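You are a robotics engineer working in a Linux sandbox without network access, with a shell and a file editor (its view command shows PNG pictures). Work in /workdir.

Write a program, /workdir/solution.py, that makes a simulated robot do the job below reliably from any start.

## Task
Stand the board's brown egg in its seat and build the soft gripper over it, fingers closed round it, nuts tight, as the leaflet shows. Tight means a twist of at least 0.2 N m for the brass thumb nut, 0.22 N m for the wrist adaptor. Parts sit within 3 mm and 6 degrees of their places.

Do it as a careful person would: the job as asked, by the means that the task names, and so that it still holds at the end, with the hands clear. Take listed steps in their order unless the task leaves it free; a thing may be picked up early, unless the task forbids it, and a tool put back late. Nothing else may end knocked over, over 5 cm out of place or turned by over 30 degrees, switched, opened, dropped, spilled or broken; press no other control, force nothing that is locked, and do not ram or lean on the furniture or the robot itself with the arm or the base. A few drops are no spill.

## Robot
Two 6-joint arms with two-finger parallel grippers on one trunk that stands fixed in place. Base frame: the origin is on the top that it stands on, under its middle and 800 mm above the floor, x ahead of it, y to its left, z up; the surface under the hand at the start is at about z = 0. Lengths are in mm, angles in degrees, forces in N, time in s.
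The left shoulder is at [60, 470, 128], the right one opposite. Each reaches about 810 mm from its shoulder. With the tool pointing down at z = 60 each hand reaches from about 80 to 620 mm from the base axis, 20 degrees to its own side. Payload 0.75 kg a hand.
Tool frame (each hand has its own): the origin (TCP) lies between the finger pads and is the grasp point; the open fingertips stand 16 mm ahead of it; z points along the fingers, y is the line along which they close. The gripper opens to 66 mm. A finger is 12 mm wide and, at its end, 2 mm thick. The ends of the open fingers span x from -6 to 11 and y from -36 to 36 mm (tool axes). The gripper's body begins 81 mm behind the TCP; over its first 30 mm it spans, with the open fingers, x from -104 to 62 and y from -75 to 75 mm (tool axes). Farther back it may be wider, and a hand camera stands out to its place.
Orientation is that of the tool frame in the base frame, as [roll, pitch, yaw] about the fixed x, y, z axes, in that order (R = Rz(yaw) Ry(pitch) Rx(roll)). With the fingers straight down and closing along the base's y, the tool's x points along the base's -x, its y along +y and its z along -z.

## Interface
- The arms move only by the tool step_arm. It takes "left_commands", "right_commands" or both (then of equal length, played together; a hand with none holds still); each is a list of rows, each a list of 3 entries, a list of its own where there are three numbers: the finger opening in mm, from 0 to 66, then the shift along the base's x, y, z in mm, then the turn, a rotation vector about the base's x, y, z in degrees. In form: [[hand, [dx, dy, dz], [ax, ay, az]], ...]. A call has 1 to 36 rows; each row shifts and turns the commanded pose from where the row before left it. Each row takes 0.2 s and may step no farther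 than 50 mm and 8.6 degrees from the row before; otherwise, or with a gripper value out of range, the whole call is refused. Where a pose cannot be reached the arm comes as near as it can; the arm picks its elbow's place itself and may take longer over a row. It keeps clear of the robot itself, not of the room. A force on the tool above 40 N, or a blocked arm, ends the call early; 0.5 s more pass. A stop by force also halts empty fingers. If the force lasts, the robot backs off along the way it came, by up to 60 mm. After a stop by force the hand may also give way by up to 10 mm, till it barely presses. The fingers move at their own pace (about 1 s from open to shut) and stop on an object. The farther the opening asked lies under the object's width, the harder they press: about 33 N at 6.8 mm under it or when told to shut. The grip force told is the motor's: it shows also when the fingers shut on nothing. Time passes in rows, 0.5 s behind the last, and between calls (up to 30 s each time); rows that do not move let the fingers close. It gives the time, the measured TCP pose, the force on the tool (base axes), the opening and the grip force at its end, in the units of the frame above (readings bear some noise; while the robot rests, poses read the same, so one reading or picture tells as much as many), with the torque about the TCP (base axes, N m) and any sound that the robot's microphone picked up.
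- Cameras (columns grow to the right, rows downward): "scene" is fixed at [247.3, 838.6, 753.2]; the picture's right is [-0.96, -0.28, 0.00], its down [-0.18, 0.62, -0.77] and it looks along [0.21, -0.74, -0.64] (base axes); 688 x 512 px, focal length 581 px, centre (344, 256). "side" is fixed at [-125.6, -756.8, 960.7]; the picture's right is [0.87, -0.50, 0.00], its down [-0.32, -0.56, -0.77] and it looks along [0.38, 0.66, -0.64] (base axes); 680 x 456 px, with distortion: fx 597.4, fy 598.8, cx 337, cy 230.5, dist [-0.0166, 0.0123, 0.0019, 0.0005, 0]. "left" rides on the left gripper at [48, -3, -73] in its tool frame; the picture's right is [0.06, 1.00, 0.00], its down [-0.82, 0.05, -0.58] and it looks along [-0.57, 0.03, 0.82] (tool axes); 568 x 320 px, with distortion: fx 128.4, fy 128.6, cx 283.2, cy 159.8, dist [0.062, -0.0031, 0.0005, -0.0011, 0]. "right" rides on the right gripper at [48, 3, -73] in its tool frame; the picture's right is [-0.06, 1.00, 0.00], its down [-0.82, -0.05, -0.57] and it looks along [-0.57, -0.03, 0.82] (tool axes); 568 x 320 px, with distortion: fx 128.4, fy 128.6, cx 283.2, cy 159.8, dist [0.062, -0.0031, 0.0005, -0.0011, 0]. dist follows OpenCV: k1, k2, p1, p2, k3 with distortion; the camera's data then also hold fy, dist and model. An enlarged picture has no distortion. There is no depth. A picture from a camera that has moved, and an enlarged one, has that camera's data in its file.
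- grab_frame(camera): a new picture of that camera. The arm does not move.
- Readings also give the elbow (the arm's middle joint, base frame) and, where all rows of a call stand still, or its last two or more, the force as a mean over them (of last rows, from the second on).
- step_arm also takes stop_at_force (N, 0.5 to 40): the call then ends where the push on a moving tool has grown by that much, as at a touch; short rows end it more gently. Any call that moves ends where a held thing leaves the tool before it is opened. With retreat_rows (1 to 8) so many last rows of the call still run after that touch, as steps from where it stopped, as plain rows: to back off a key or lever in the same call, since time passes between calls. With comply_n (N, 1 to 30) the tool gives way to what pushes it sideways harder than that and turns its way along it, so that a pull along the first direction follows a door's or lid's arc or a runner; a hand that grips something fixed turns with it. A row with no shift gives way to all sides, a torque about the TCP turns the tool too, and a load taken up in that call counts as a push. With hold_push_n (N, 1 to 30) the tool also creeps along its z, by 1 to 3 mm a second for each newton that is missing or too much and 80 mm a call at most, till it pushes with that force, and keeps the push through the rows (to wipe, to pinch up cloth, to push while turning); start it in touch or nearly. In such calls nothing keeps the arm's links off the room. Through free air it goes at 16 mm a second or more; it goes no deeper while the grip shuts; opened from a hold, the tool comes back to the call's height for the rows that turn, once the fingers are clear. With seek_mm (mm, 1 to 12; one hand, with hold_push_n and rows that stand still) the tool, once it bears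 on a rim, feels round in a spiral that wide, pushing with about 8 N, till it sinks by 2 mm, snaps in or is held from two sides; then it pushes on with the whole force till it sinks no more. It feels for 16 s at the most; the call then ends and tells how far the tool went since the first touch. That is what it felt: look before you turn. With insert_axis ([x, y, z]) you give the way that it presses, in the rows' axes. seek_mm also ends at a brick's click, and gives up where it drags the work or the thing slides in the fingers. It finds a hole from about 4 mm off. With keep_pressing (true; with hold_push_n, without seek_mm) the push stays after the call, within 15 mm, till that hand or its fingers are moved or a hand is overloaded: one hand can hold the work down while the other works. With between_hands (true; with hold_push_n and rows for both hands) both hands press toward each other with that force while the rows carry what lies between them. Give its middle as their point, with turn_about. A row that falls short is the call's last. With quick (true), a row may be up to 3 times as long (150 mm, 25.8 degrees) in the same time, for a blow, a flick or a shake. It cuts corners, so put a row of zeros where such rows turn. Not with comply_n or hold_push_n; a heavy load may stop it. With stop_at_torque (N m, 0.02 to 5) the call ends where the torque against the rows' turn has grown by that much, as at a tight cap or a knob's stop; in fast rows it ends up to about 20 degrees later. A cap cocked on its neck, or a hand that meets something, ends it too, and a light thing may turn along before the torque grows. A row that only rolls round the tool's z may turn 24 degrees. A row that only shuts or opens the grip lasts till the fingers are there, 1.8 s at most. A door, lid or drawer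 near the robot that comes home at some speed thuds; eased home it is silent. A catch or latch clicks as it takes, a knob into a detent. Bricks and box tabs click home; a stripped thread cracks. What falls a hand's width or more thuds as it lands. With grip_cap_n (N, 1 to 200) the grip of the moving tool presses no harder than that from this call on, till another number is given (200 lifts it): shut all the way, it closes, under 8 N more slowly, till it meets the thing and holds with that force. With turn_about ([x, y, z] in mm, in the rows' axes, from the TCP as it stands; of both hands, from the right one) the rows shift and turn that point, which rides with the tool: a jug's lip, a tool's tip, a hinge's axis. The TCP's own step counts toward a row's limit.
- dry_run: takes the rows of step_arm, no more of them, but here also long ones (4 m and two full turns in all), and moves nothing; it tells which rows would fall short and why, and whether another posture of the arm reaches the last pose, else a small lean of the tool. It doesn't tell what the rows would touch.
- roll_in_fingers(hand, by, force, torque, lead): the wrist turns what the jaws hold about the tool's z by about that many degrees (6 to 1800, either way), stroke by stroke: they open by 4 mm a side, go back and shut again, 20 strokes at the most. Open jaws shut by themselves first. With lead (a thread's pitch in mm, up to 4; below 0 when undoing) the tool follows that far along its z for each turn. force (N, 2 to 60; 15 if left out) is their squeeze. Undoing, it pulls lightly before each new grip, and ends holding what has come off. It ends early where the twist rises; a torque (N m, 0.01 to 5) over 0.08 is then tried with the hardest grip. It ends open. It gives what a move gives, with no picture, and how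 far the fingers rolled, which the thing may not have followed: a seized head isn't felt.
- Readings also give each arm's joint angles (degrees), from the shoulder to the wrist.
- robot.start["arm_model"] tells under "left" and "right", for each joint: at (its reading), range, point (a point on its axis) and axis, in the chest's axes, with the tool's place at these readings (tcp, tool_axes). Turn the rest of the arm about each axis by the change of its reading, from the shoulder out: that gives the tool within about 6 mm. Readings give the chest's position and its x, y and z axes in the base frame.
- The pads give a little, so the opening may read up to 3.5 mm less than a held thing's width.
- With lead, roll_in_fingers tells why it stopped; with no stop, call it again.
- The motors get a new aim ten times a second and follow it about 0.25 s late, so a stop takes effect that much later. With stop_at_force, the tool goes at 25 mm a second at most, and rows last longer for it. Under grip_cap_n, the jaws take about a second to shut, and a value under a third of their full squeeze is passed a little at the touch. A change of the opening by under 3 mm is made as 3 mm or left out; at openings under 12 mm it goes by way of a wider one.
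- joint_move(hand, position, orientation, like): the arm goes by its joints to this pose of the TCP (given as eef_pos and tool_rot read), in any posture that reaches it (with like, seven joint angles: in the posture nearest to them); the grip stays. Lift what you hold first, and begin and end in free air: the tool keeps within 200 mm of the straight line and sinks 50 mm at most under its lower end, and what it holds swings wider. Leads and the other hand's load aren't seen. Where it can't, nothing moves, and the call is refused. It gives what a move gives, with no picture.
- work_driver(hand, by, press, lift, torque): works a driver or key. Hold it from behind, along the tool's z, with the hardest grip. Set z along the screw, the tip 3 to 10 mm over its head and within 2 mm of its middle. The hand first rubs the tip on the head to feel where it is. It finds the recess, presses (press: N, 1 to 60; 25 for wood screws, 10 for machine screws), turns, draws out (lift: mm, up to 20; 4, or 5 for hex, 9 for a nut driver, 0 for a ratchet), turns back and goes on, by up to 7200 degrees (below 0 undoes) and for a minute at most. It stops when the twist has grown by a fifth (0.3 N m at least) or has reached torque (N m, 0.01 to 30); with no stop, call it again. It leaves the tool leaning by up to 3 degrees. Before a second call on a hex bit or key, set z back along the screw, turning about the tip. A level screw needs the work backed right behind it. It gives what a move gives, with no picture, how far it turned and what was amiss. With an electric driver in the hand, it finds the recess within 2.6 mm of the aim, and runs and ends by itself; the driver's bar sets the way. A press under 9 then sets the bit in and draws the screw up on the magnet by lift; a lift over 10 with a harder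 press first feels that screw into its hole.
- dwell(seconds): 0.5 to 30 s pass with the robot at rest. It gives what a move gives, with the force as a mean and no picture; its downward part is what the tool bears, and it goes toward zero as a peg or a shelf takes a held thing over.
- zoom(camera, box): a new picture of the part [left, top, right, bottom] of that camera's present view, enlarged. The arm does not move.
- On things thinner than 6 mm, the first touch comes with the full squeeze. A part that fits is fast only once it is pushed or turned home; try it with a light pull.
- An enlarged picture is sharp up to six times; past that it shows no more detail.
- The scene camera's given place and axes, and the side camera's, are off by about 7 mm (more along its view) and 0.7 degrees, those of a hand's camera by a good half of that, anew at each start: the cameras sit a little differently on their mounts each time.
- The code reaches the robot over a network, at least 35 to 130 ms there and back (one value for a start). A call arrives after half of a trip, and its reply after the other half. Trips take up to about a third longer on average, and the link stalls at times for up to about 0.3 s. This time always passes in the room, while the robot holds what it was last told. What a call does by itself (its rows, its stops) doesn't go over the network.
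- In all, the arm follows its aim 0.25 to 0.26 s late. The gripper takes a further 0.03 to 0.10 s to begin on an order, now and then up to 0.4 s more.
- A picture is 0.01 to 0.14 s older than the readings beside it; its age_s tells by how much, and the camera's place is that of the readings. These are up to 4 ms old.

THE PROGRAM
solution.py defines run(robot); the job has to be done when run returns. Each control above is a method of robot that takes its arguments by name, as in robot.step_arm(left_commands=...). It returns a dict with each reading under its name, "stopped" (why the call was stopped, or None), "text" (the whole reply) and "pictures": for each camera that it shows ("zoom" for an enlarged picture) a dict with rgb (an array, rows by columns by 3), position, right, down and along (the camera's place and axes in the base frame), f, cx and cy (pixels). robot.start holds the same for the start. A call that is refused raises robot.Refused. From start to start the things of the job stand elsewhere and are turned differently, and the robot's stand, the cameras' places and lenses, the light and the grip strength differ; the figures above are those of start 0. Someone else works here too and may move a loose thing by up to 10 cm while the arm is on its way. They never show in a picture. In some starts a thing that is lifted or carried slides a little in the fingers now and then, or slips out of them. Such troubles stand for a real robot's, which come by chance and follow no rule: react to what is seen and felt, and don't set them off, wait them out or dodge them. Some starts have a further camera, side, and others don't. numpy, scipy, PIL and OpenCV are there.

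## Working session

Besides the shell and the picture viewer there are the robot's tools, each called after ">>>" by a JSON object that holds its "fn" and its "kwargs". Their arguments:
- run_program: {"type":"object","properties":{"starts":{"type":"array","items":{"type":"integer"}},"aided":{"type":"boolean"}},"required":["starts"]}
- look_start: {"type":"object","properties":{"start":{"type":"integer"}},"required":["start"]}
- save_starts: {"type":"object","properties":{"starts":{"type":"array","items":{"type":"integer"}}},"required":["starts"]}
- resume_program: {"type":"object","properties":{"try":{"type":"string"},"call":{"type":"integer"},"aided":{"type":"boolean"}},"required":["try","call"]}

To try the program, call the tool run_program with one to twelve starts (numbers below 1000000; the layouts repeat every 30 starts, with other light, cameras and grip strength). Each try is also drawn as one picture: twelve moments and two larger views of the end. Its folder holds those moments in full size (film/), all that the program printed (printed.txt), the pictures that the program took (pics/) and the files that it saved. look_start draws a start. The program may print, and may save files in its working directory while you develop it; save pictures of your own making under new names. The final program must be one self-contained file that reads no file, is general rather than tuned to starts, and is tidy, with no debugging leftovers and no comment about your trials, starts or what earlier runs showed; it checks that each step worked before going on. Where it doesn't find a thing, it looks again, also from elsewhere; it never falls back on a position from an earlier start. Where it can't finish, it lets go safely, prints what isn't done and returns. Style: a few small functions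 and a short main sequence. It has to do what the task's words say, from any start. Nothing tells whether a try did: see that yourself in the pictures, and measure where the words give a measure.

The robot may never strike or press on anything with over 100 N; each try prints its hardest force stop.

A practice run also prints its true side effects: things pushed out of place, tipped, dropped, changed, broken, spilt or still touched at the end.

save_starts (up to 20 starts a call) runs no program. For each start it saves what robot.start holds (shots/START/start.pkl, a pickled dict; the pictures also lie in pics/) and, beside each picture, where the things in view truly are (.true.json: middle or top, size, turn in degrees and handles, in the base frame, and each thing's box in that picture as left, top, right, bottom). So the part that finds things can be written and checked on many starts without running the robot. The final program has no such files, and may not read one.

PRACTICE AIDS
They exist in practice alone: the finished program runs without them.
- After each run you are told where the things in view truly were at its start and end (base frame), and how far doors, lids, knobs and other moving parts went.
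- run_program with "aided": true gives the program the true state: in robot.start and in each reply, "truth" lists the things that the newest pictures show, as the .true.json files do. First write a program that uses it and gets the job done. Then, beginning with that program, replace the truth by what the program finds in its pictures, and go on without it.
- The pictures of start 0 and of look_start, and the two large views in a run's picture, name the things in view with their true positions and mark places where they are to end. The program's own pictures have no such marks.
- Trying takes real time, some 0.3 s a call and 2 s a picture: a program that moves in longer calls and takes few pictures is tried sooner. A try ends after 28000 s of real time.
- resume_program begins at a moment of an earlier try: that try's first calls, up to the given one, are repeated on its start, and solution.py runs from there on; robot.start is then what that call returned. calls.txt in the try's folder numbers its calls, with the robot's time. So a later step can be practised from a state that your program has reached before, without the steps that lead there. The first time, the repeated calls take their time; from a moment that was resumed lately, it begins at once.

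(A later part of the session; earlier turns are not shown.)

View /workdir/pics/m.png

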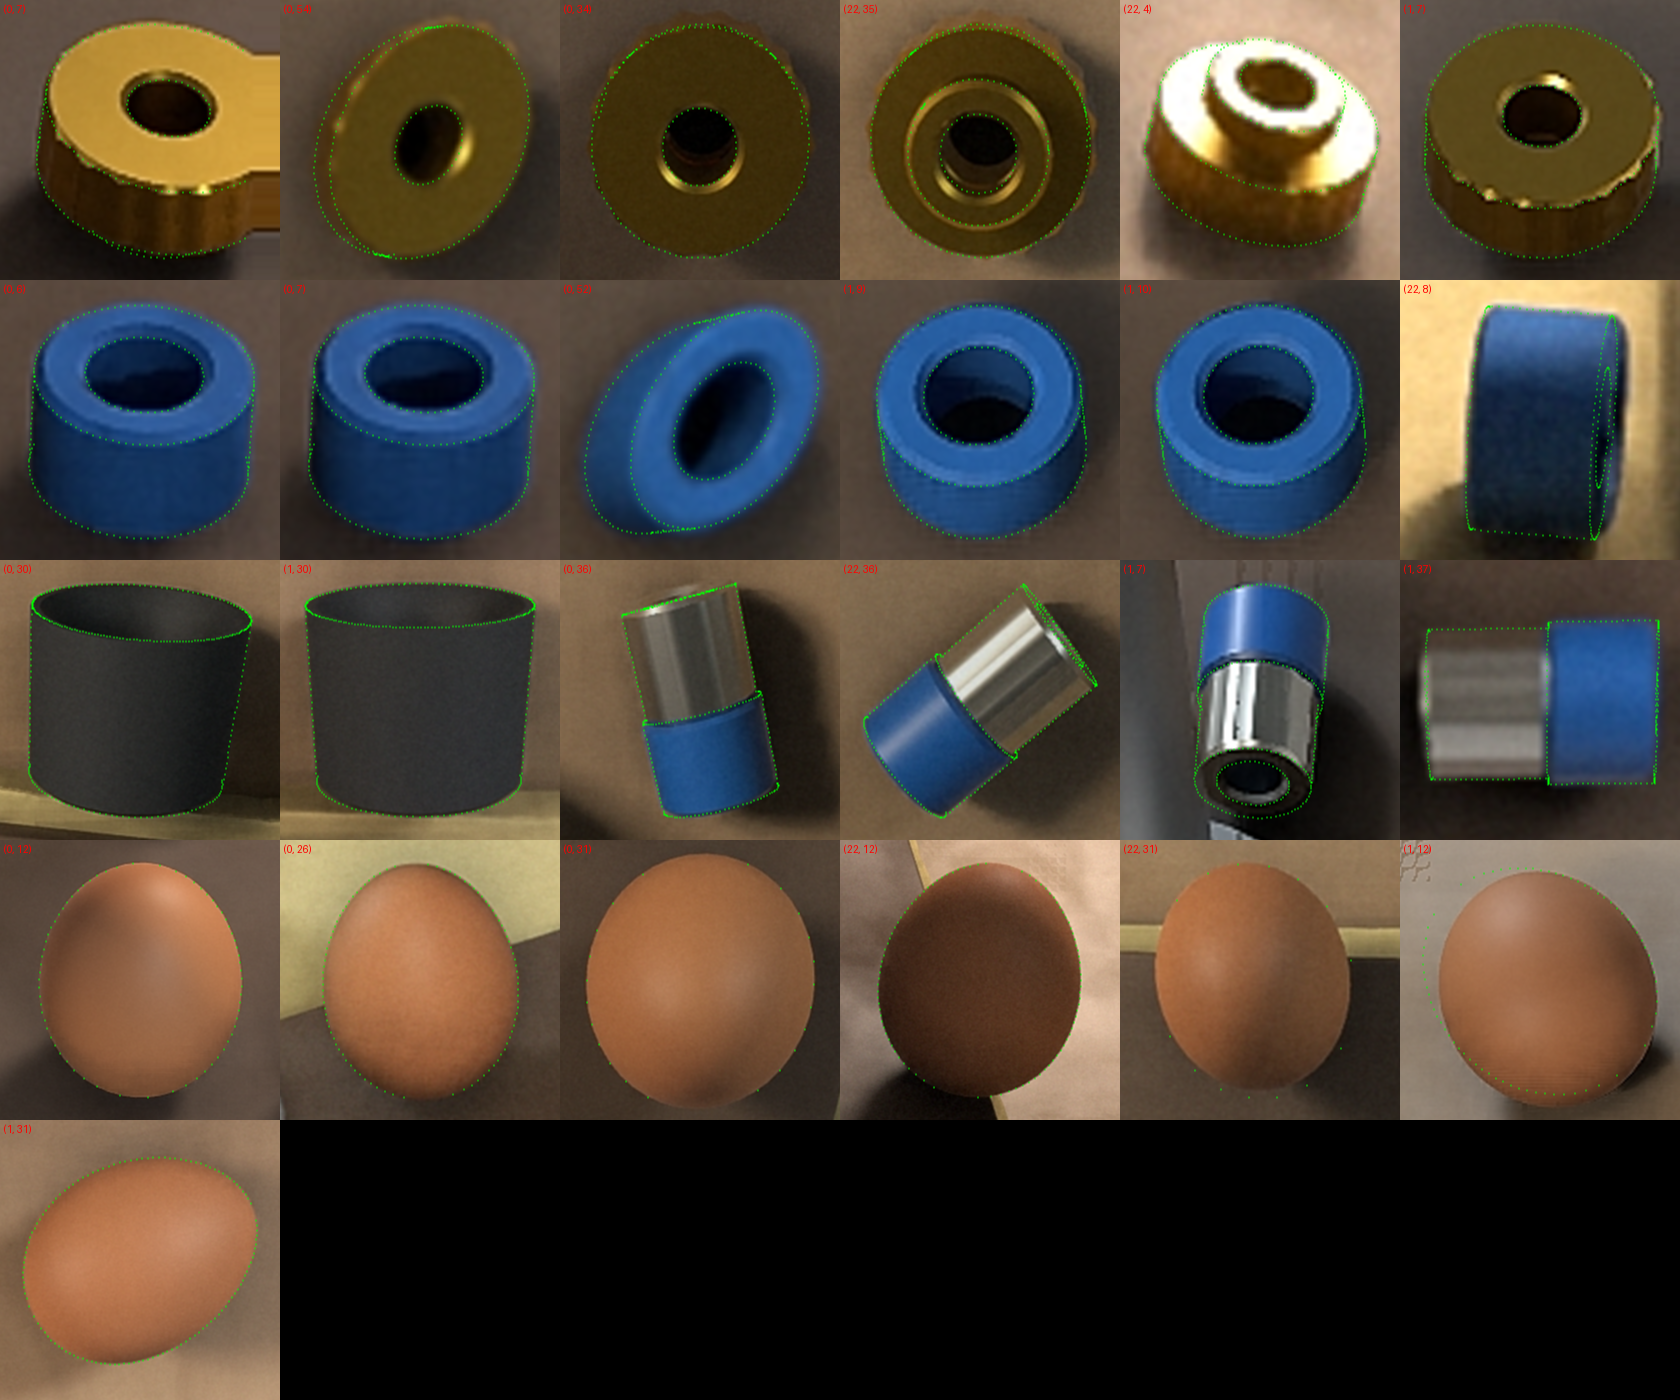

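```bash
cd /workdir; ls; ls runs dev; cat dev/base.py; cat dev/vis.py
```

```text
dev
lay.py
pics
runs
sheet.py
shots
solution.py
start0
dev:
__pycache__
base.py
cams006.pkl
mont.py
sfit.py
shapes.py
t1.py
t2.py
t3.py
vis.py

runs:
001_start0
004_start0
004_start30
005_start0
005_start30
005_start60
005_start90
006_start0
006_start1
006_start22
007_start0
import numpy as np, pickle, time, os
from scipy.spatial.transform import Rotation as Rot
def rv(v): return Rot.from_rotvec(np.radians(v)).as_matrix()
def rvec(R): return np.degrees(Rot.from_matrix(R).as_rotvec())
def rpy(a): return Rot.from_euler('xyz',a,degrees=True).as_matrix()
def pose(R,p):
    T=np.eye(4); T[:3,:3]=R; T[:3,3]=p; return T
DOWN=np.diag([-1.,1,-1])
def ori(yaw,tilt=0,tdir=0):
    """yaw about z, then lean so that fingers point toward azimuth tdir"""
    ax=np.array([np.sin(np.radians(tdir)),-np.cos(np.radians(tdir)),0])
    return rv(ax*tilt)@rv([0,0,yaw])@DOWN
class Dev:
    def __init__(s,robot):
        s.r=robot; s.st=dict(robot.start); s.grip={h:66 for h in('left','right')}; s.shots=[]
    def upd(s,r):
        s.st.update({k:v for k,v in r.items() if k!='pictures'}); return r
    def T(s,h): return pose(rpy(s.st[h+'_tool_rot']),s.st[h+'_eef_pos'])
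    def rows(s,h,rows,**k):
        r=None
        for i in range(0,len(rows),36):
            r=s.upd(s.r.step_arm(**{h+'_commands':rows[i:i+36]},**k))
            if r['stopped']: print('STOPPED',r['stopped']); break
        return r
    def goto(s,h,p,R=None,step=40,rstep=8,**k):
        T=s.T(h); d=np.array(p,float)-T[:3,3]; a=rvec(R@T[:3,:3].T) if R is not None else np.zeros(3)
        n=int(max(1,np.ceil(np.linalg.norm(d)/step),np.ceil(np.linalg.norm(a)/rstep)))
        return s.rows(h,[[s.grip[h],list(d/n),list(a/n)]]*n+[[s.grip[h],[0,0,0],[0,0,0]]],**k)
    def setgrip(s,h,g,**k):
        s.grip[h]=g; return s.rows(h,[[g,[0,0,0],[0,0,0]]],**k)
    def shot(s,cam,box=None,tag=''):
        r=s.r.zoom(camera=cam,box=[float(b) for b in box]) if box is not None else s.r.grab_frame(camera=cam)
        p=dict(r['pictures']['zoom' if box is not None else cam]); p['cam']=cam; p['tag']=tag; p['box']=box
        p['st']={k:v for k,v in s.st.items() if k not in('pictures','text','truth','arm_model')}; p['truth']=r.get('truth')
        s.shots.append(p); return p
    def save(s,name='shots.pkl'):
        pickle.dump(dict(start={k:v for k,v in s.r.start.items()},shots=s.shots),open(name,'wb'))
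def proj(p,X):
    R=np.array([p['right'],p['down'],p['along']]); c=(np.atleast_2d(X)-p['position'])@R.T
    x=c[:,:2]/c[:,2:]
    if p.get('dist') is not None:
        k1,k2,p1,p2,k3=p['dist']; r2=(x**2).sum(1,keepdims=True); a,b=x[:,:1],x[:,1:]
        x=x*(1+k1*r2+k2*r2**2+k3*r2**3)+np.hstack([2*p1*a*b+p2*(r2+2*a*a),p1*(r2+2*b*b)+2*p2*a*b])
    return x*[p['f'],p.get('fy',p['f'])]+[p['cx'],p['cy']], c[:,2]
def aim(d,cam,X,zoom,tag=''):
    p=dict(d.r.start['pictures'][cam])
    if cam in('left','right'):
        T0=pose(rpy(d.r.start[cam+'_tool_rot']),d.r.start[cam+'_eef_pos']); M=d.T(cam)@np.linalg.inv(T0)
        p['position']=M[:3,:3]@p['position']+M[:3,3]
        for k in('right','down','along'): p[k]=M[:3,:3]@p[k]
    uv=proj(p,X)[0][0]; H,W=p['rgb'].shape[:2]; h=np.array([W,H])/zoom/2
    uv=np.clip(uv,h,[W,H]-h)
    return d.shot(cam,[*(uv-h),*(uv+h)],tag)
import numpy as np, cv2
from scipy.spatial import ConvexHull
from scipy.spatial.transform import Rotation
cv2.setNumThreads(1)

def unit(v):
    v=np.asarray(v,float); return v/np.maximum(np.linalg.norm(v,axis=-1,keepdims=True),1e-12)
def pose(turn=(0,0,0),at=(0,0,0)):
    T=np.eye(4); turn=np.asarray(turn,float)
    T[:3,:3]=turn if turn.ndim==2 else cv2.Rodrigues(np.radians(turn))[0]; T[:3,3]=at; return T
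def inv(T):
    return pose(T[:3,:3].T,-T[:3,:3].T@T[:3,3])
def move(T,P): return np.asarray(P,float)@T[:3,:3].T+T[:3,3]
def turn_of(T): return np.degrees(Rotation.from_matrix(T[:3,:3]).as_rotvec())
def twist(T): return np.r_[T[:3,3],turn_of(T)]
def shift(d): return pose(d[3:],d[:3])
def arc(r,a0=0,a1=360,at=(0,0),step=10):
    a=np.radians(np.linspace(a0,a1,int(abs(a1-a0)/step)+2)); return np.c_[at[0]+r*np.cos(a),at[1]+r*np.sin(a)]
def thrice(P):
    return np.vstack([np.asarray(P,float)@pose((0,0,a))[:2,:2].T for a in(0,120,240)])
def rect(x0,x1,y0,y1): return np.array([[x0,y0],[x1,y0],[x1,y1],[x0,y1]],float)

class Shape:
    """edges: rows of point, tangent, outward, length. rounds: x,y,r,z,nr,nz,length. solids: convex"""
    def __init__(s,step=1.0):
        s.step=step; s.edges=np.zeros((0,10)); s.rounds=np.zeros((0,7)); s.solids=[]; s.corners=[]
    def line(s,a,b,out):
        a,b=np.asarray(a,float),np.asarray(b,float); L=np.linalg.norm(b-a); n=max(1,round(L/s.step))
        if L<1e-6: return s
        P=a+(np.arange(n)[:,None]+.5)/n*(b-a)
        s.edges=np.vstack([s.edges,np.c_[P,np.tile(np.r_[(b-a)/L,unit(out),L/n],(n,1))]]); return s
    def circle(s,r,z,out,at=(0,0)):
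        n=max(16,round(6.283*r/s.step)); a=np.arange(n)*2*np.pi/n; c,si=np.cos(a),np.sin(a); o=unit(out); k=np.ones(n)
        s.edges=np.vstack([s.edges,np.c_[at[0]+r*c,at[1]+r*si,z*k,-si,c,0*k,o[0]*c,o[0]*si,o[1]*k,6.283*r/n*k]]); return s
    def solid(s,P):
        P=np.asarray(P,float); h=ConvexHull(P); _,i=np.unique(np.round(h.equations,3)+0.,axis=0,return_index=True)
        s.solids.append(h.equations[i]); s.corners.append(P[h.vertices]); return s
    def block(s,outline,z0,z1):
        return s.solid([(*p,z) for p in outline for z in(z0,z1)])
    def lathe(s,profile,at=(0,0),smooth=False,rims=(0,-1)):
        """convex body of revolution; profile (r,z) from bottom to top"""
        pr=np.array(profile,float); d=unit(np.diff(pr,axis=0)); nrm=np.c_[d[:,1],-d[:,0]]
        for a,b,n in zip(pr,pr[1:],nrm):
            L=np.linalg.norm(b-a); k=max(1,round(L/s.step)); P=a+(np.arange(k)[:,None]+.5)/k*(b-a)
            s.rounds=np.vstack([s.rounds,np.c_[np.tile(at,(k,1)),P,np.tile(np.r_[n,L/k],(k,1))]])
        for i in rims: s.circle(*pr[i],(1,-1 if i==0 else 1),at)
        keep=pr[np.unique(np.linspace(0,len(pr)-1,min(len(pr),7)).round().astype(int))]
        return s.solid([(*p,z) for r,z in keep for p in arc(r,0,330,at,31)])
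    def rod(s,r,z0,z1,at=(0,0),rims=(0,-1)): return s.lathe([(r,z0),(r,z1)],at,rims=rims)
    def hole(s,r,z,side,at=(0,0)): return s.circle(r,z,(0,side),at)
    def plate(s,outline,z0,z1,convex=True):
        P=np.asarray(outline,float); P=P[np.linalg.norm(P-np.roll(P,1,0),axis=1)>1e-3]; Q=np.roll(P,-1,0); d=unit(Q-P); N=np.c_[d[:,1],-d[:,0]]
        for p,q,n,m in zip(P,Q,N,np.roll(N,1,0)):
            s.line((*p,z0),(*q,z0),(*n,-1)).line((*p,z1),(*q,z1),(*n,1))
            if n@m<.8: s.line((*p,z0),(*p,z1),(*(n+m),0))
        return s.block(P,z0,z1) if convex else s
    def done(s):
        k=max(len(e) for e in s.solids)
        s.planes=np.array([np.vstack([e,np.repeat(e[:1],k-len(e),0)]) for e in s.solids],np.float32)
        s.balls=np.array([np.r_[(c.min(0)+c.max(0))/2,np.linalg.norm(c-(c.min(0)+c.max(0))/2,axis=1).max()] for c in s.corners])
        return s
    def hides(s,P,eye):
        """which points are hidden from eye (own frame)"""
        D=eye-P; L2=(D*D).sum(1); C=s.balls[:,:3]
        t=np.clip((C@D.T-(P*D).sum(1))/L2,0,1)
        near=(((P+t[...,None]*D)-C[:,None])**2).sum(2)<s.balls[:,3:]**2
        k,i=np.nonzero(near); pl=s.planes[k]
        a=np.einsum('nkj,nj->nk',pl[...,:3],P[i].astype(np.float32))+pl[...,3]; b=(s.planes[...,:3]@eye+s.planes[...,3])[k]
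        t=a/np.where(np.abs(a-b)<1e-9,-1e-9,a-b); ent=a>b
        hit=np.maximum(np.where(ent,t,0).max(1,initial=0),0)<np.minimum(np.where(ent,1,t).min(1,initial=1),1)
        out=np.zeros(len(P),bool); out[i[hit]]=True; return out
    def outline(s,eye):
        """edge samples seen from eye: point, normal across the edge and the ray, seen length, outward"""
        E=s.edges; x=np.cross(E[:,3:6],unit(E[:,:3]-eye)); sn=np.linalg.norm(x,axis=1)
        M=unit(x); M*=np.where((M*E[:,6:9]).sum(1)<0,-1,1)[:,None]
        parts=[(E[:,:3],M,E[:,9]*sn,E[:,6:9])]
        x0,y0,r,z,nr,nz,L=s.rounds.T; ex,ey=eye[0]-x0,eye[1]-y0
        c=(nr*r+nz*(z-eye[2]))/np.maximum(nr*np.hypot(ex,ey),1e-9); ok=np.abs(c)<.995
        for sg in(1,-1):
            a=np.arctan2(ey,ex)+sg*np.arccos(np.clip(c,-1,1)); P=np.c_[x0+r*np.cos(a),y0+r*np.sin(a),z]; N=np.c_[nr*np.cos(a),nr*np.sin(a),nz]
            w=L*np.linalg.norm(np.cross(np.c_[-nz*np.cos(a),-nz*np.sin(a),nr],unit(P-eye)),axis=1)
            parts.append((P[ok],N[ok],w[ok],N[ok]))
        P,M,w,O=(np.concatenate(x) for x in zip(*parts))
        ok=~s.hides(P+.25*O,eye)
        return P[ok],M[ok],w[ok]

class View:
    def __init__(s,p):
        s.rgb=p['rgb']; s.f=np.array([p['f'],p.get('fy',p['f'])]); s.c=np.array([p['cx'],p['cy']])-.5; s.dist=p.get('dist')
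        s.T=pose(np.array([p['right'],p['down'],p['along']]).T,p['position'])
        u,_,vt=np.linalg.svd(s.T[:3,:3]); s.T[:3,:3]=u@vt
        s.img=cv2.GaussianBlur(np.sqrt(s.rgb.astype(np.float32)+4)*16,(0,0),.8); s.size=np.array(s.rgb.shape[1::-1])
    def px(s,C):
        x=C[...,:2]/np.maximum(C[...,2:],1e-3)
        if s.dist is not None:
            k1,k2,p1,p2,k3=s.dist; r2=np.minimum((x**2).sum(-1,keepdims=True),9); a,b=x[...,:1],x[...,1:]
            x=x*(1+k1*r2+k2*r2**2+k3*r2**3)+np.concatenate([2*p1*a*b+p2*(r2+2*a*a),p1*(r2+2*b*b)+2*p2*a*b],-1)
        return x*s.f+s.c
    def inside(s,uv,m=2): return ((uv>m)&(uv<s.size-1-m)).all(-1)

def samples(v,shape,T,blockers=()):
    """T: shape in the camera's frame. blockers: (shape, T)"""
    P,M,w=shape.outline(inv(T)[:3,3]); C=move(T,P); M=M@T[:3,:3].T
    uv=v.px(C); ok=v.inside(uv)&(C[:,2]>15); P,C,M,w,uv=P[ok],C[ok],M[ok],w[ok],uv[ok]
    for sh,Tb in blockers:
        B=inv(Tb); ok=~sh.hides(move(B,C+.4*M-.4*unit(C)),B[:3,3]); P,C,M,w,uv=P[ok],C[ok],M[ok],w[ok],uv[ok]
    t=np.cross(M,unit(C)); dt=(v.px(C+.05*t)-uv)/.05; dm=(v.px(C+.05*M)-uv)/.05
    n=unit(np.c_[dt[:,1],-dt[:,0]]); gain=(n*dm).sum(1); n*=np.sign(gain)[:,None]
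    return P,C,M,w*np.linalg.norm(dt,axis=1),uv,n,np.abs(gain)

def profiles(v,uv,n,reach):
    """edge strength along each normal, as peaks"""
    s=np.arange(-reach-1,reach+1.01,.5,dtype=np.float32); t=np.c_[-n[:,1],n[:,0]]; I=0
    for k in(-1.5,0,1.5):
        q=((uv+k*t)[:,None]+s[None,:,None]*n[:,None]).astype(np.float32)
        I=I+cv2.remap(v.img,q[...,0],q[...,1],cv2.INTER_LINEAR,borderMode=cv2.BORDER_REPLICATE)/3
    G=np.linalg.norm(I[:,2:]-I[:,:-2],axis=2); a,b,c=G[:,:-2],G[:,1:-1],G[:,2:]
    peak=(b>a)&(b>=c); off=.25*(a-c)/np.minimum(a-2*b+c,-1e-6)
    g=np.where(peak,b*b/(b*b+7.**2),0)**1.5
    k=np.argsort(-g/(1+(s[2:-2]/reach)**2),axis=1)[:,:4]
    return np.take_along_axis(s[2:-2]+np.where(peak,off,0),k,1),np.take_along_axis(g,k,1)

def pull(S,g,pred,sig):
    w=g*np.exp(-.5*((S-pred[:,None])/sig)**2); t=w.sum(1)
    return (w*S).sum(1)/np.maximum(t,1e-9)-pred,t/(t+.12)

def adjust(sights,x0,prior=None,sigmas=(8,4,2,1),verbose=False):
    """sights(x) -> list of (view, shape, T, blockers). prior(x) -> residuals"""
    x=np.array(x0,float); n=len(x); E=np.eye(n)
    for sig in sigmas:
        S0=sights(x); Sd=[sights(x+e*1e-2) for e in E]; rows=[]
        for i,(v,sh,T,bl) in enumerate(S0):
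            P,C,M,w,uv,nn,gain=samples(v,sh,T,bl)
            if len(P)==0: continue
            D=np.array([(s[i][2]-T)[:3]/1e-2 for s in Sd])
            J=np.einsum('ni,kij,nj->nk',M,D,np.c_[P,np.ones(len(P))],optimize=True)*gain[:,None]
            rows.append((J,*profiles(v,uv,nn,int(2.5*sig+1)),np.minimum(w,4)/4,np.full(len(P),i)))
        if not rows: return x,0,None
        J,S,g,w,idx=(np.concatenate(a) for a in zip(*rows))
        r0=prior(x) if prior else np.zeros(0); Jp=np.array([(prior(x+e*1e-3)-r0)/1e-3 for e in E]).T if prior else np.zeros((0,n))
        d=np.zeros(n)
        for it in range(10):
            sg=sig*(1-.045*it); r,k=pull(S,g,J@d,sg); W=w*k/max(sg,1.)**2
            H=J.T@(J*W[:,None]); d+=np.linalg.solve(H+Jp.T@Jp+1e-6*E,J.T@(W*r)-Jp.T@(r0+Jp@d))*(1.5 if 0<it<7 else 1)
        x=x+d
    r,k=pull(S,g,J@d,1.)
    per=np.bincount(idx,w*k,len(S0))/np.maximum(np.bincount(idx,w,len(S0)),1e-9)
    return x,(w*k).sum()/w.sum(),dict(H=H,per=per,n=np.bincount(idx,w,len(S0)))

def draw(v,items,scale=1,im=None,col=(0,255,0)):
    if im is None: im=cv2.resize(v.rgb,None,fx=scale,fy=scale,interpolation=cv2.INTER_CUBIC)
    for sh,T,bl in items:
        uv=samples(v,sh,T,bl)[4]
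        for u in np.round((uv+.5)*scale-.5).astype(int): im[u[1],u[0]]=col; im[min(u[1]+1,im.shape[0]-1),u[0]]=col
    return im

def edge_maps(v,level):
    """edge strength in eight directions, on the picture shrunk by level"""
    if not hasattr(v,'maps'): v.maps={}
    if level not in v.maps:
        im=v.img if level==1 else cv2.GaussianBlur(cv2.resize(v.img,None,fx=1/level,fy=1/level,interpolation=cv2.INTER_AREA),(0,0),.5)
        gx,gy=(cv2.Sobel(im,-1,*d,scale=1/8) for d in((1,0),(0,1)))
        xx,yy,xy=(gx*gx).sum(2),(gy*gy).sum(2),(gx*gy).sum(2); e=xx+yy+1e-6; out=[]
        for a in np.arange(8)*np.pi/8:
            g=xx*np.cos(a)**2+yy*np.sin(a)**2+xy*np.sin(2*a)
            m=cv2.GaussianBlur(((g/e)**3*g/(g+5.**2)).astype(np.float32),(0,0),.8)
            out.append(m-cv2.blur(m,(11,11))*.7)
        v.maps[level]=np.array(out)
    return v.maps[level]

def match(v,uv,n,w,reach,level):
    """how well the outline fits at each shift of up to reach (shrunk pixels)"""
    M=np.pad(edge_maps(v,level),((0,0),(reach+1,)*2,(reach+1,)*2))
    win=np.lib.stride_tricks.sliding_window_view(M,(2*reach+1,)*2,(1,2))
    q=np.round((uv+.5)/level+.5).astype(int); o=np.round(np.arctan2(n[:,1],n[:,0])/np.pi*8).astype(int)%8
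    return np.tensordot(w/max(w.sum(),1e-9),win[o,q[:,1],q[:,0]],1)

def slide(v,items,reach,level):
    """camera turn that brings the outlines onto the picture's edges"""
    s=[samples(v,*it) for it in items]; w,uv,n=(np.concatenate([a[k] for a in s]) for k in(3,4,5))
    k=slice(None,None,max(1,len(w)//500)); sc=match(v,uv[k],n[k],w[k],reach//level,level)
    j=np.unravel_index(sc.argmax(),sc.shape); d=(np.array(j[::-1])-reach//level)*level
    c=np.average(uv,0,w); a,b=(unit(np.r_[(u-v.c)/v.f,1]) for u in(c,c+d))
    return pose(np.degrees(np.cross(a,b))),sc.max()
```

```bash
cd /workdir; cat dev/shapes.py; cat dev/sfit.py; cat dev/mont.py; cat lay.py
```

```text
from vis import *
POSTS=thrice([(70,0)])
def hull(P): return P[ConvexHull(P).vertices]
def stand(t=12,rp=8,hs=152,top=174,rs=4,rb=18,rc=56,peg=10,rg=4.8,R=70,step=2):
    s=Shape(step); posts=thrice([(R,0)])
    s.plate(hull(np.vstack([arc(rb,0,345,p,16) for p in posts]+[arc(rc,0,345,step=16)])),0,t)
    for p in posts: s.rod(rp,t,hs,p).lathe([(rs,hs),(rs,top-1),(rs-1,top)],p,rims=(-1,))
    s.lathe([(rg,t),(rg,t+peg-1),(rg-1,t+peg)],rims=(-1,))
    return s.done()
def board(x0=-115,x1=145,y0=-300,y1=300,t=8):
    return Shape(4).plate(rect(x0,x1,y0,y1),-t,0).done()
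def rack(xw=120,tw=6,hw=85,h=122,ts=6,xf=74,sw=11.25,pitch=56):
    s=Shape(2).plate(rect(xw,xw+tw,-hw,hw),0,h)
    ys=[-hw,-pitch-sw,-pitch+sw,-sw,sw,pitch-sw,pitch+sw,hw]
    for a,b in zip(ys[::2],ys[1::2]): s.plate(rect(xf,xw,a,b),h-ts,h)
    return s.done()
def finger(a=10.7,b=13.5,h=16,r=4,top=35,bx=0):
    s=Shape(1).plate(rect(-a,a,-b,b),0,h)
    s.lathe([(r,h),(r,top-3),(r-1.5,top)],(bx,0),rims=(-1,))
    return s.done()

def nut(rb=8,hb=5,r=12.8,h=15,rh=4.4):
    return Shape(.7).rod(rb,0,hb).rod(r,hb,h).hole(rh,h,1).hole(rh,0,-1).done()
def ring(r=8,h=10,rh=4.6):
    return Shape(.5).rod(r,0,h).hole(rh,h,1).hole(rh,0,-1).done()
def seat(r=18,h=28,ri=16,rh=5.2):
    return Shape(1).rod(r,0,h).hole(ri,h,1).hole(rh,0,-1).done()
def coupling(r0=7.3,hm=14,r=8,h=26,rh=4,rt=3):
    return Shape(.6).rod(r0,0,hm).rod(r,hm,h).hole(rt,h,1).hole(rh,0,-1).done()
def adaptor(r=20,h=30,hk=18,rx=6.7,hx=33,rb=3.5,top=45,rk=21):
    return Shape(1).rod(rk,0,hk).rod(r,hk,h,rims=(-1,)).rod(rx,h,hx).lathe([(rb,hx),(rb,top-2),(rb-1,top)],rims=(-1,)).hole(4.4,0,-1).done()
def egg(r=21.5,L=57,k=.12,k2=0):
    a=np.linspace(.04,np.pi-.04,70); c=-np.cos(a)
    return Shape(1.5).lathe(np.c_[r*np.sin(a)*(1-k*c+k2*c*c),L/2*(1+c)],smooth=True,rims=()).done()
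def manifold(R=40,r=11,rd=22,h=12,rh=5.1,rc=4.8):
    x=np.sqrt(rd*rd-r*r); a=np.degrees(np.arcsin(r/rd)); s=Shape(1.5)
    s.plate(thrice(np.vstack([arc(r,-90,90,(R,0),21),arc(rd,a,120-a,step=16)])),0,h,False).block(arc(rd,0,330,step=31),0,h)
    for t in(0,120,240):
        Q=pose((0,0,t))[:2,:2].T; s.block(np.vstack([arc(r,-90,90,(R,0),46),[(0,r),(0,-r)]])@Q,0,h)
        s.hole(rh,h,1,np.array([R,0])@Q).hole(rh,0,-1,np.array([R,0])@Q)
    return s.hole(rc,h,1).hole(rc,0,-1).done()
def palm(r=12,rd=35.8,h=8,ws=6.5,wt=16,sb=28.8,te=56,ch=4,rh=4.6,rb=9,hb=32,rs=4,top=58):
    s=Shape(1.5); a=np.degrees(np.arcsin(r/rd)); b=np.degrees(np.arcsin(wt/rd)); Q=pose((0,0,60))[:2,:2].T
    half=np.array([(np.sqrt(rd*rd-wt*wt),-wt),(te,-wt),(te,-ws-ch),(te-ch,-ws),(sb,-ws)])
    fork=np.vstack([half,half[::-1]*[1,-1]])@Q
    s.plate(thrice(np.vstack([arc(r,-90,90,(70,0),21),arc(rd,a,60-b),fork,arc(rd,60+b,120-a)])),0,h,False).block(arc(sb,0,330,step=31),0,h)
    for t in(0,120,240):
        K=pose((0,0,t))[:2,:2].T; s.block(np.vstack([arc(r,-90,90,(70,0),46),[(0,r),(0,-r)]])@K,0,h).hole(rh,h,1,np.array([70,0])@K)
        for sg in(1,-1): s.block(np.array([(15,ws),(te-ch,ws),(te,ws+ch),(te,wt),(15,wt)])*[1,sg]@Q@K,0,h)
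    return s.rod(rb,h,hb).lathe([(rs,hb),(rs,top-1),(rs-1,top)],rims=(-1,)).done()
from vis import *
from scipy.spatial import cKDTree
import functools
def adjust_shape(sights,x0,prior=None,sigmas=(8,4,2,1,1)):
    x=np.array(x0,float); n=len(x); E=np.eye(n)
    for sig in sigmas:
        S0=sights(x); Sd=[sights(x+e*1e-2) for e in E]; rows=[]
        for i,(v,sh,T,bl) in enumerate(S0):
            P,C,M,w,uv,nn,gain=samples(v,sh,T,bl)
            if len(P)==0: continue
            D=np.array([(s[i][2]-T)[:3]/1e-2 for s in Sd])
            J=np.einsum('ni,kij,nj->nk',M,D,np.c_[P,np.ones(len(P))],optimize=True)
            Mo=M@T[:3,:3]
            for k,s in enumerate(Sd):
                if s[i][1] is not sh:
                    P2,M2,_=s[i][1].outline(inv(T)[:3,3]); d,j=cKDTree(np.c_[P2,M2]).query(np.c_[P,Mo])
                    J[:,k]+=np.where(d<.1,((P2[j]-P)*Mo).sum(1)/1e-2,0)
            rows.append((J*gain[:,None],*profiles(v,uv,nn,int(2.5*sig+1)),np.minimum(w,4)/4,np.full(len(P),i)))
        J,S,g,w,idx=(np.concatenate(a) for a in zip(*rows))
        r0=prior(x) if prior else np.zeros(0); Jp=np.array([(prior(x+e*1e-3)-r0)/1e-3 for e in E]).T if prior else np.zeros((0,n))
        d=np.zeros(n)
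        for it in range(14):
            sg=sig*(1-.03*it); r,k=pull(S,g,J@d,sg); W=w*k/max(sg,1.)**2
            H=J.T@(J*W[:,None]); d+=np.linalg.solve(H+Jp.T@Jp+1e-4*E,J.T@(W*r)-Jp.T@(r0+Jp@d))*(1.5 if 0<it<11 else 1)
        x=x+d
    r,k=pull(S,g,J@d,1.)
    per=np.bincount(idx,w*k,len(S0))/np.maximum(np.bincount(idx,w,len(S0)),1e-9)
    return x,(w*k).sum()/w.sum(),dict(H=H,per=per,sd=np.sqrt(np.diag(np.linalg.inv(H+Jp.T@Jp+1e-4*E))))
_c={}
def cached(fn,names,vals,**fixed):
    k=(fn,tuple(names),tuple(np.round(vals,6)),tuple(fixed.items()))
    if k not in _c:
        if len(_c)>400: _c.clear()
        _c[k]=fn(**dict(zip(names,vals)),**fixed)
    return _c[k]
def defaults(fn,names):
    import inspect; p=inspect.signature(fn).parameters; return [float(p[n].default) for n in names]
import sys,pickle
from PIL import Image, ImageDraw
import numpy as np
def mont(ims,cols,out='/workdir/pics/m.png',scale=1,labels=None):
    ims=[Image.fromarray(np.asarray(i)) for i in ims]
    w=int(max(i.width for i in ims)*scale); h=int(max(i.height for i in ims)*scale)
    W=Image.new('RGB',(w*cols,h*((len(ims)+cols-1)//cols)))
    for k,im in enumerate(ims):
        im=im.resize((int(im.width*scale),int(im.height*scale)),Image.LANCZOS)
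        ImageDraw.Draw(im).text((3,3),str(labels[k] if labels else k),fill=(255,0,0))
        W.paste(im,((k%cols)*w,(k//cols)*h))
    W.save(out)
if __name__=='__main__':
    D=pickle.load(open(sys.argv[1],'rb'))['shots']; idx=eval(sys.argv[2])
    mont([D[i]['rgb'] for i in idx],int(sys.argv[3]),scale=float(sys.argv[4]) if len(sys.argv)>4 else 1,labels=[f"{i} {D[i]['tag']}" for i in idx])
import json,glob,pickle
import numpy as np
for s in range(30):
    th={}
    allt=[]
    for f in glob.glob(f'shots/{s}/pics/*.true.json'):
        for t in json.load(open(f))['things']:
            k=(t['name'],tuple(t['centre']))
            th[k]=t
    st=pickle.load(open(f'shots/{s}/start.pkl','rb'))
    print('== start',s, list(st['pictures'].keys()), st['chest position'], np.round(st['pictures']['scene']['position']), st['pictures']['scene']['rgb'].shape, st['left_eef_pos'], st['right_eef_pos'])
    print('   '+'; '.join(f"{k[0].split()[-1]} {[int(v) for v in t['centre']]} y{t.get('yaw')} t{t.get('tilt')}" for k,t in sorted(th.items())))
```

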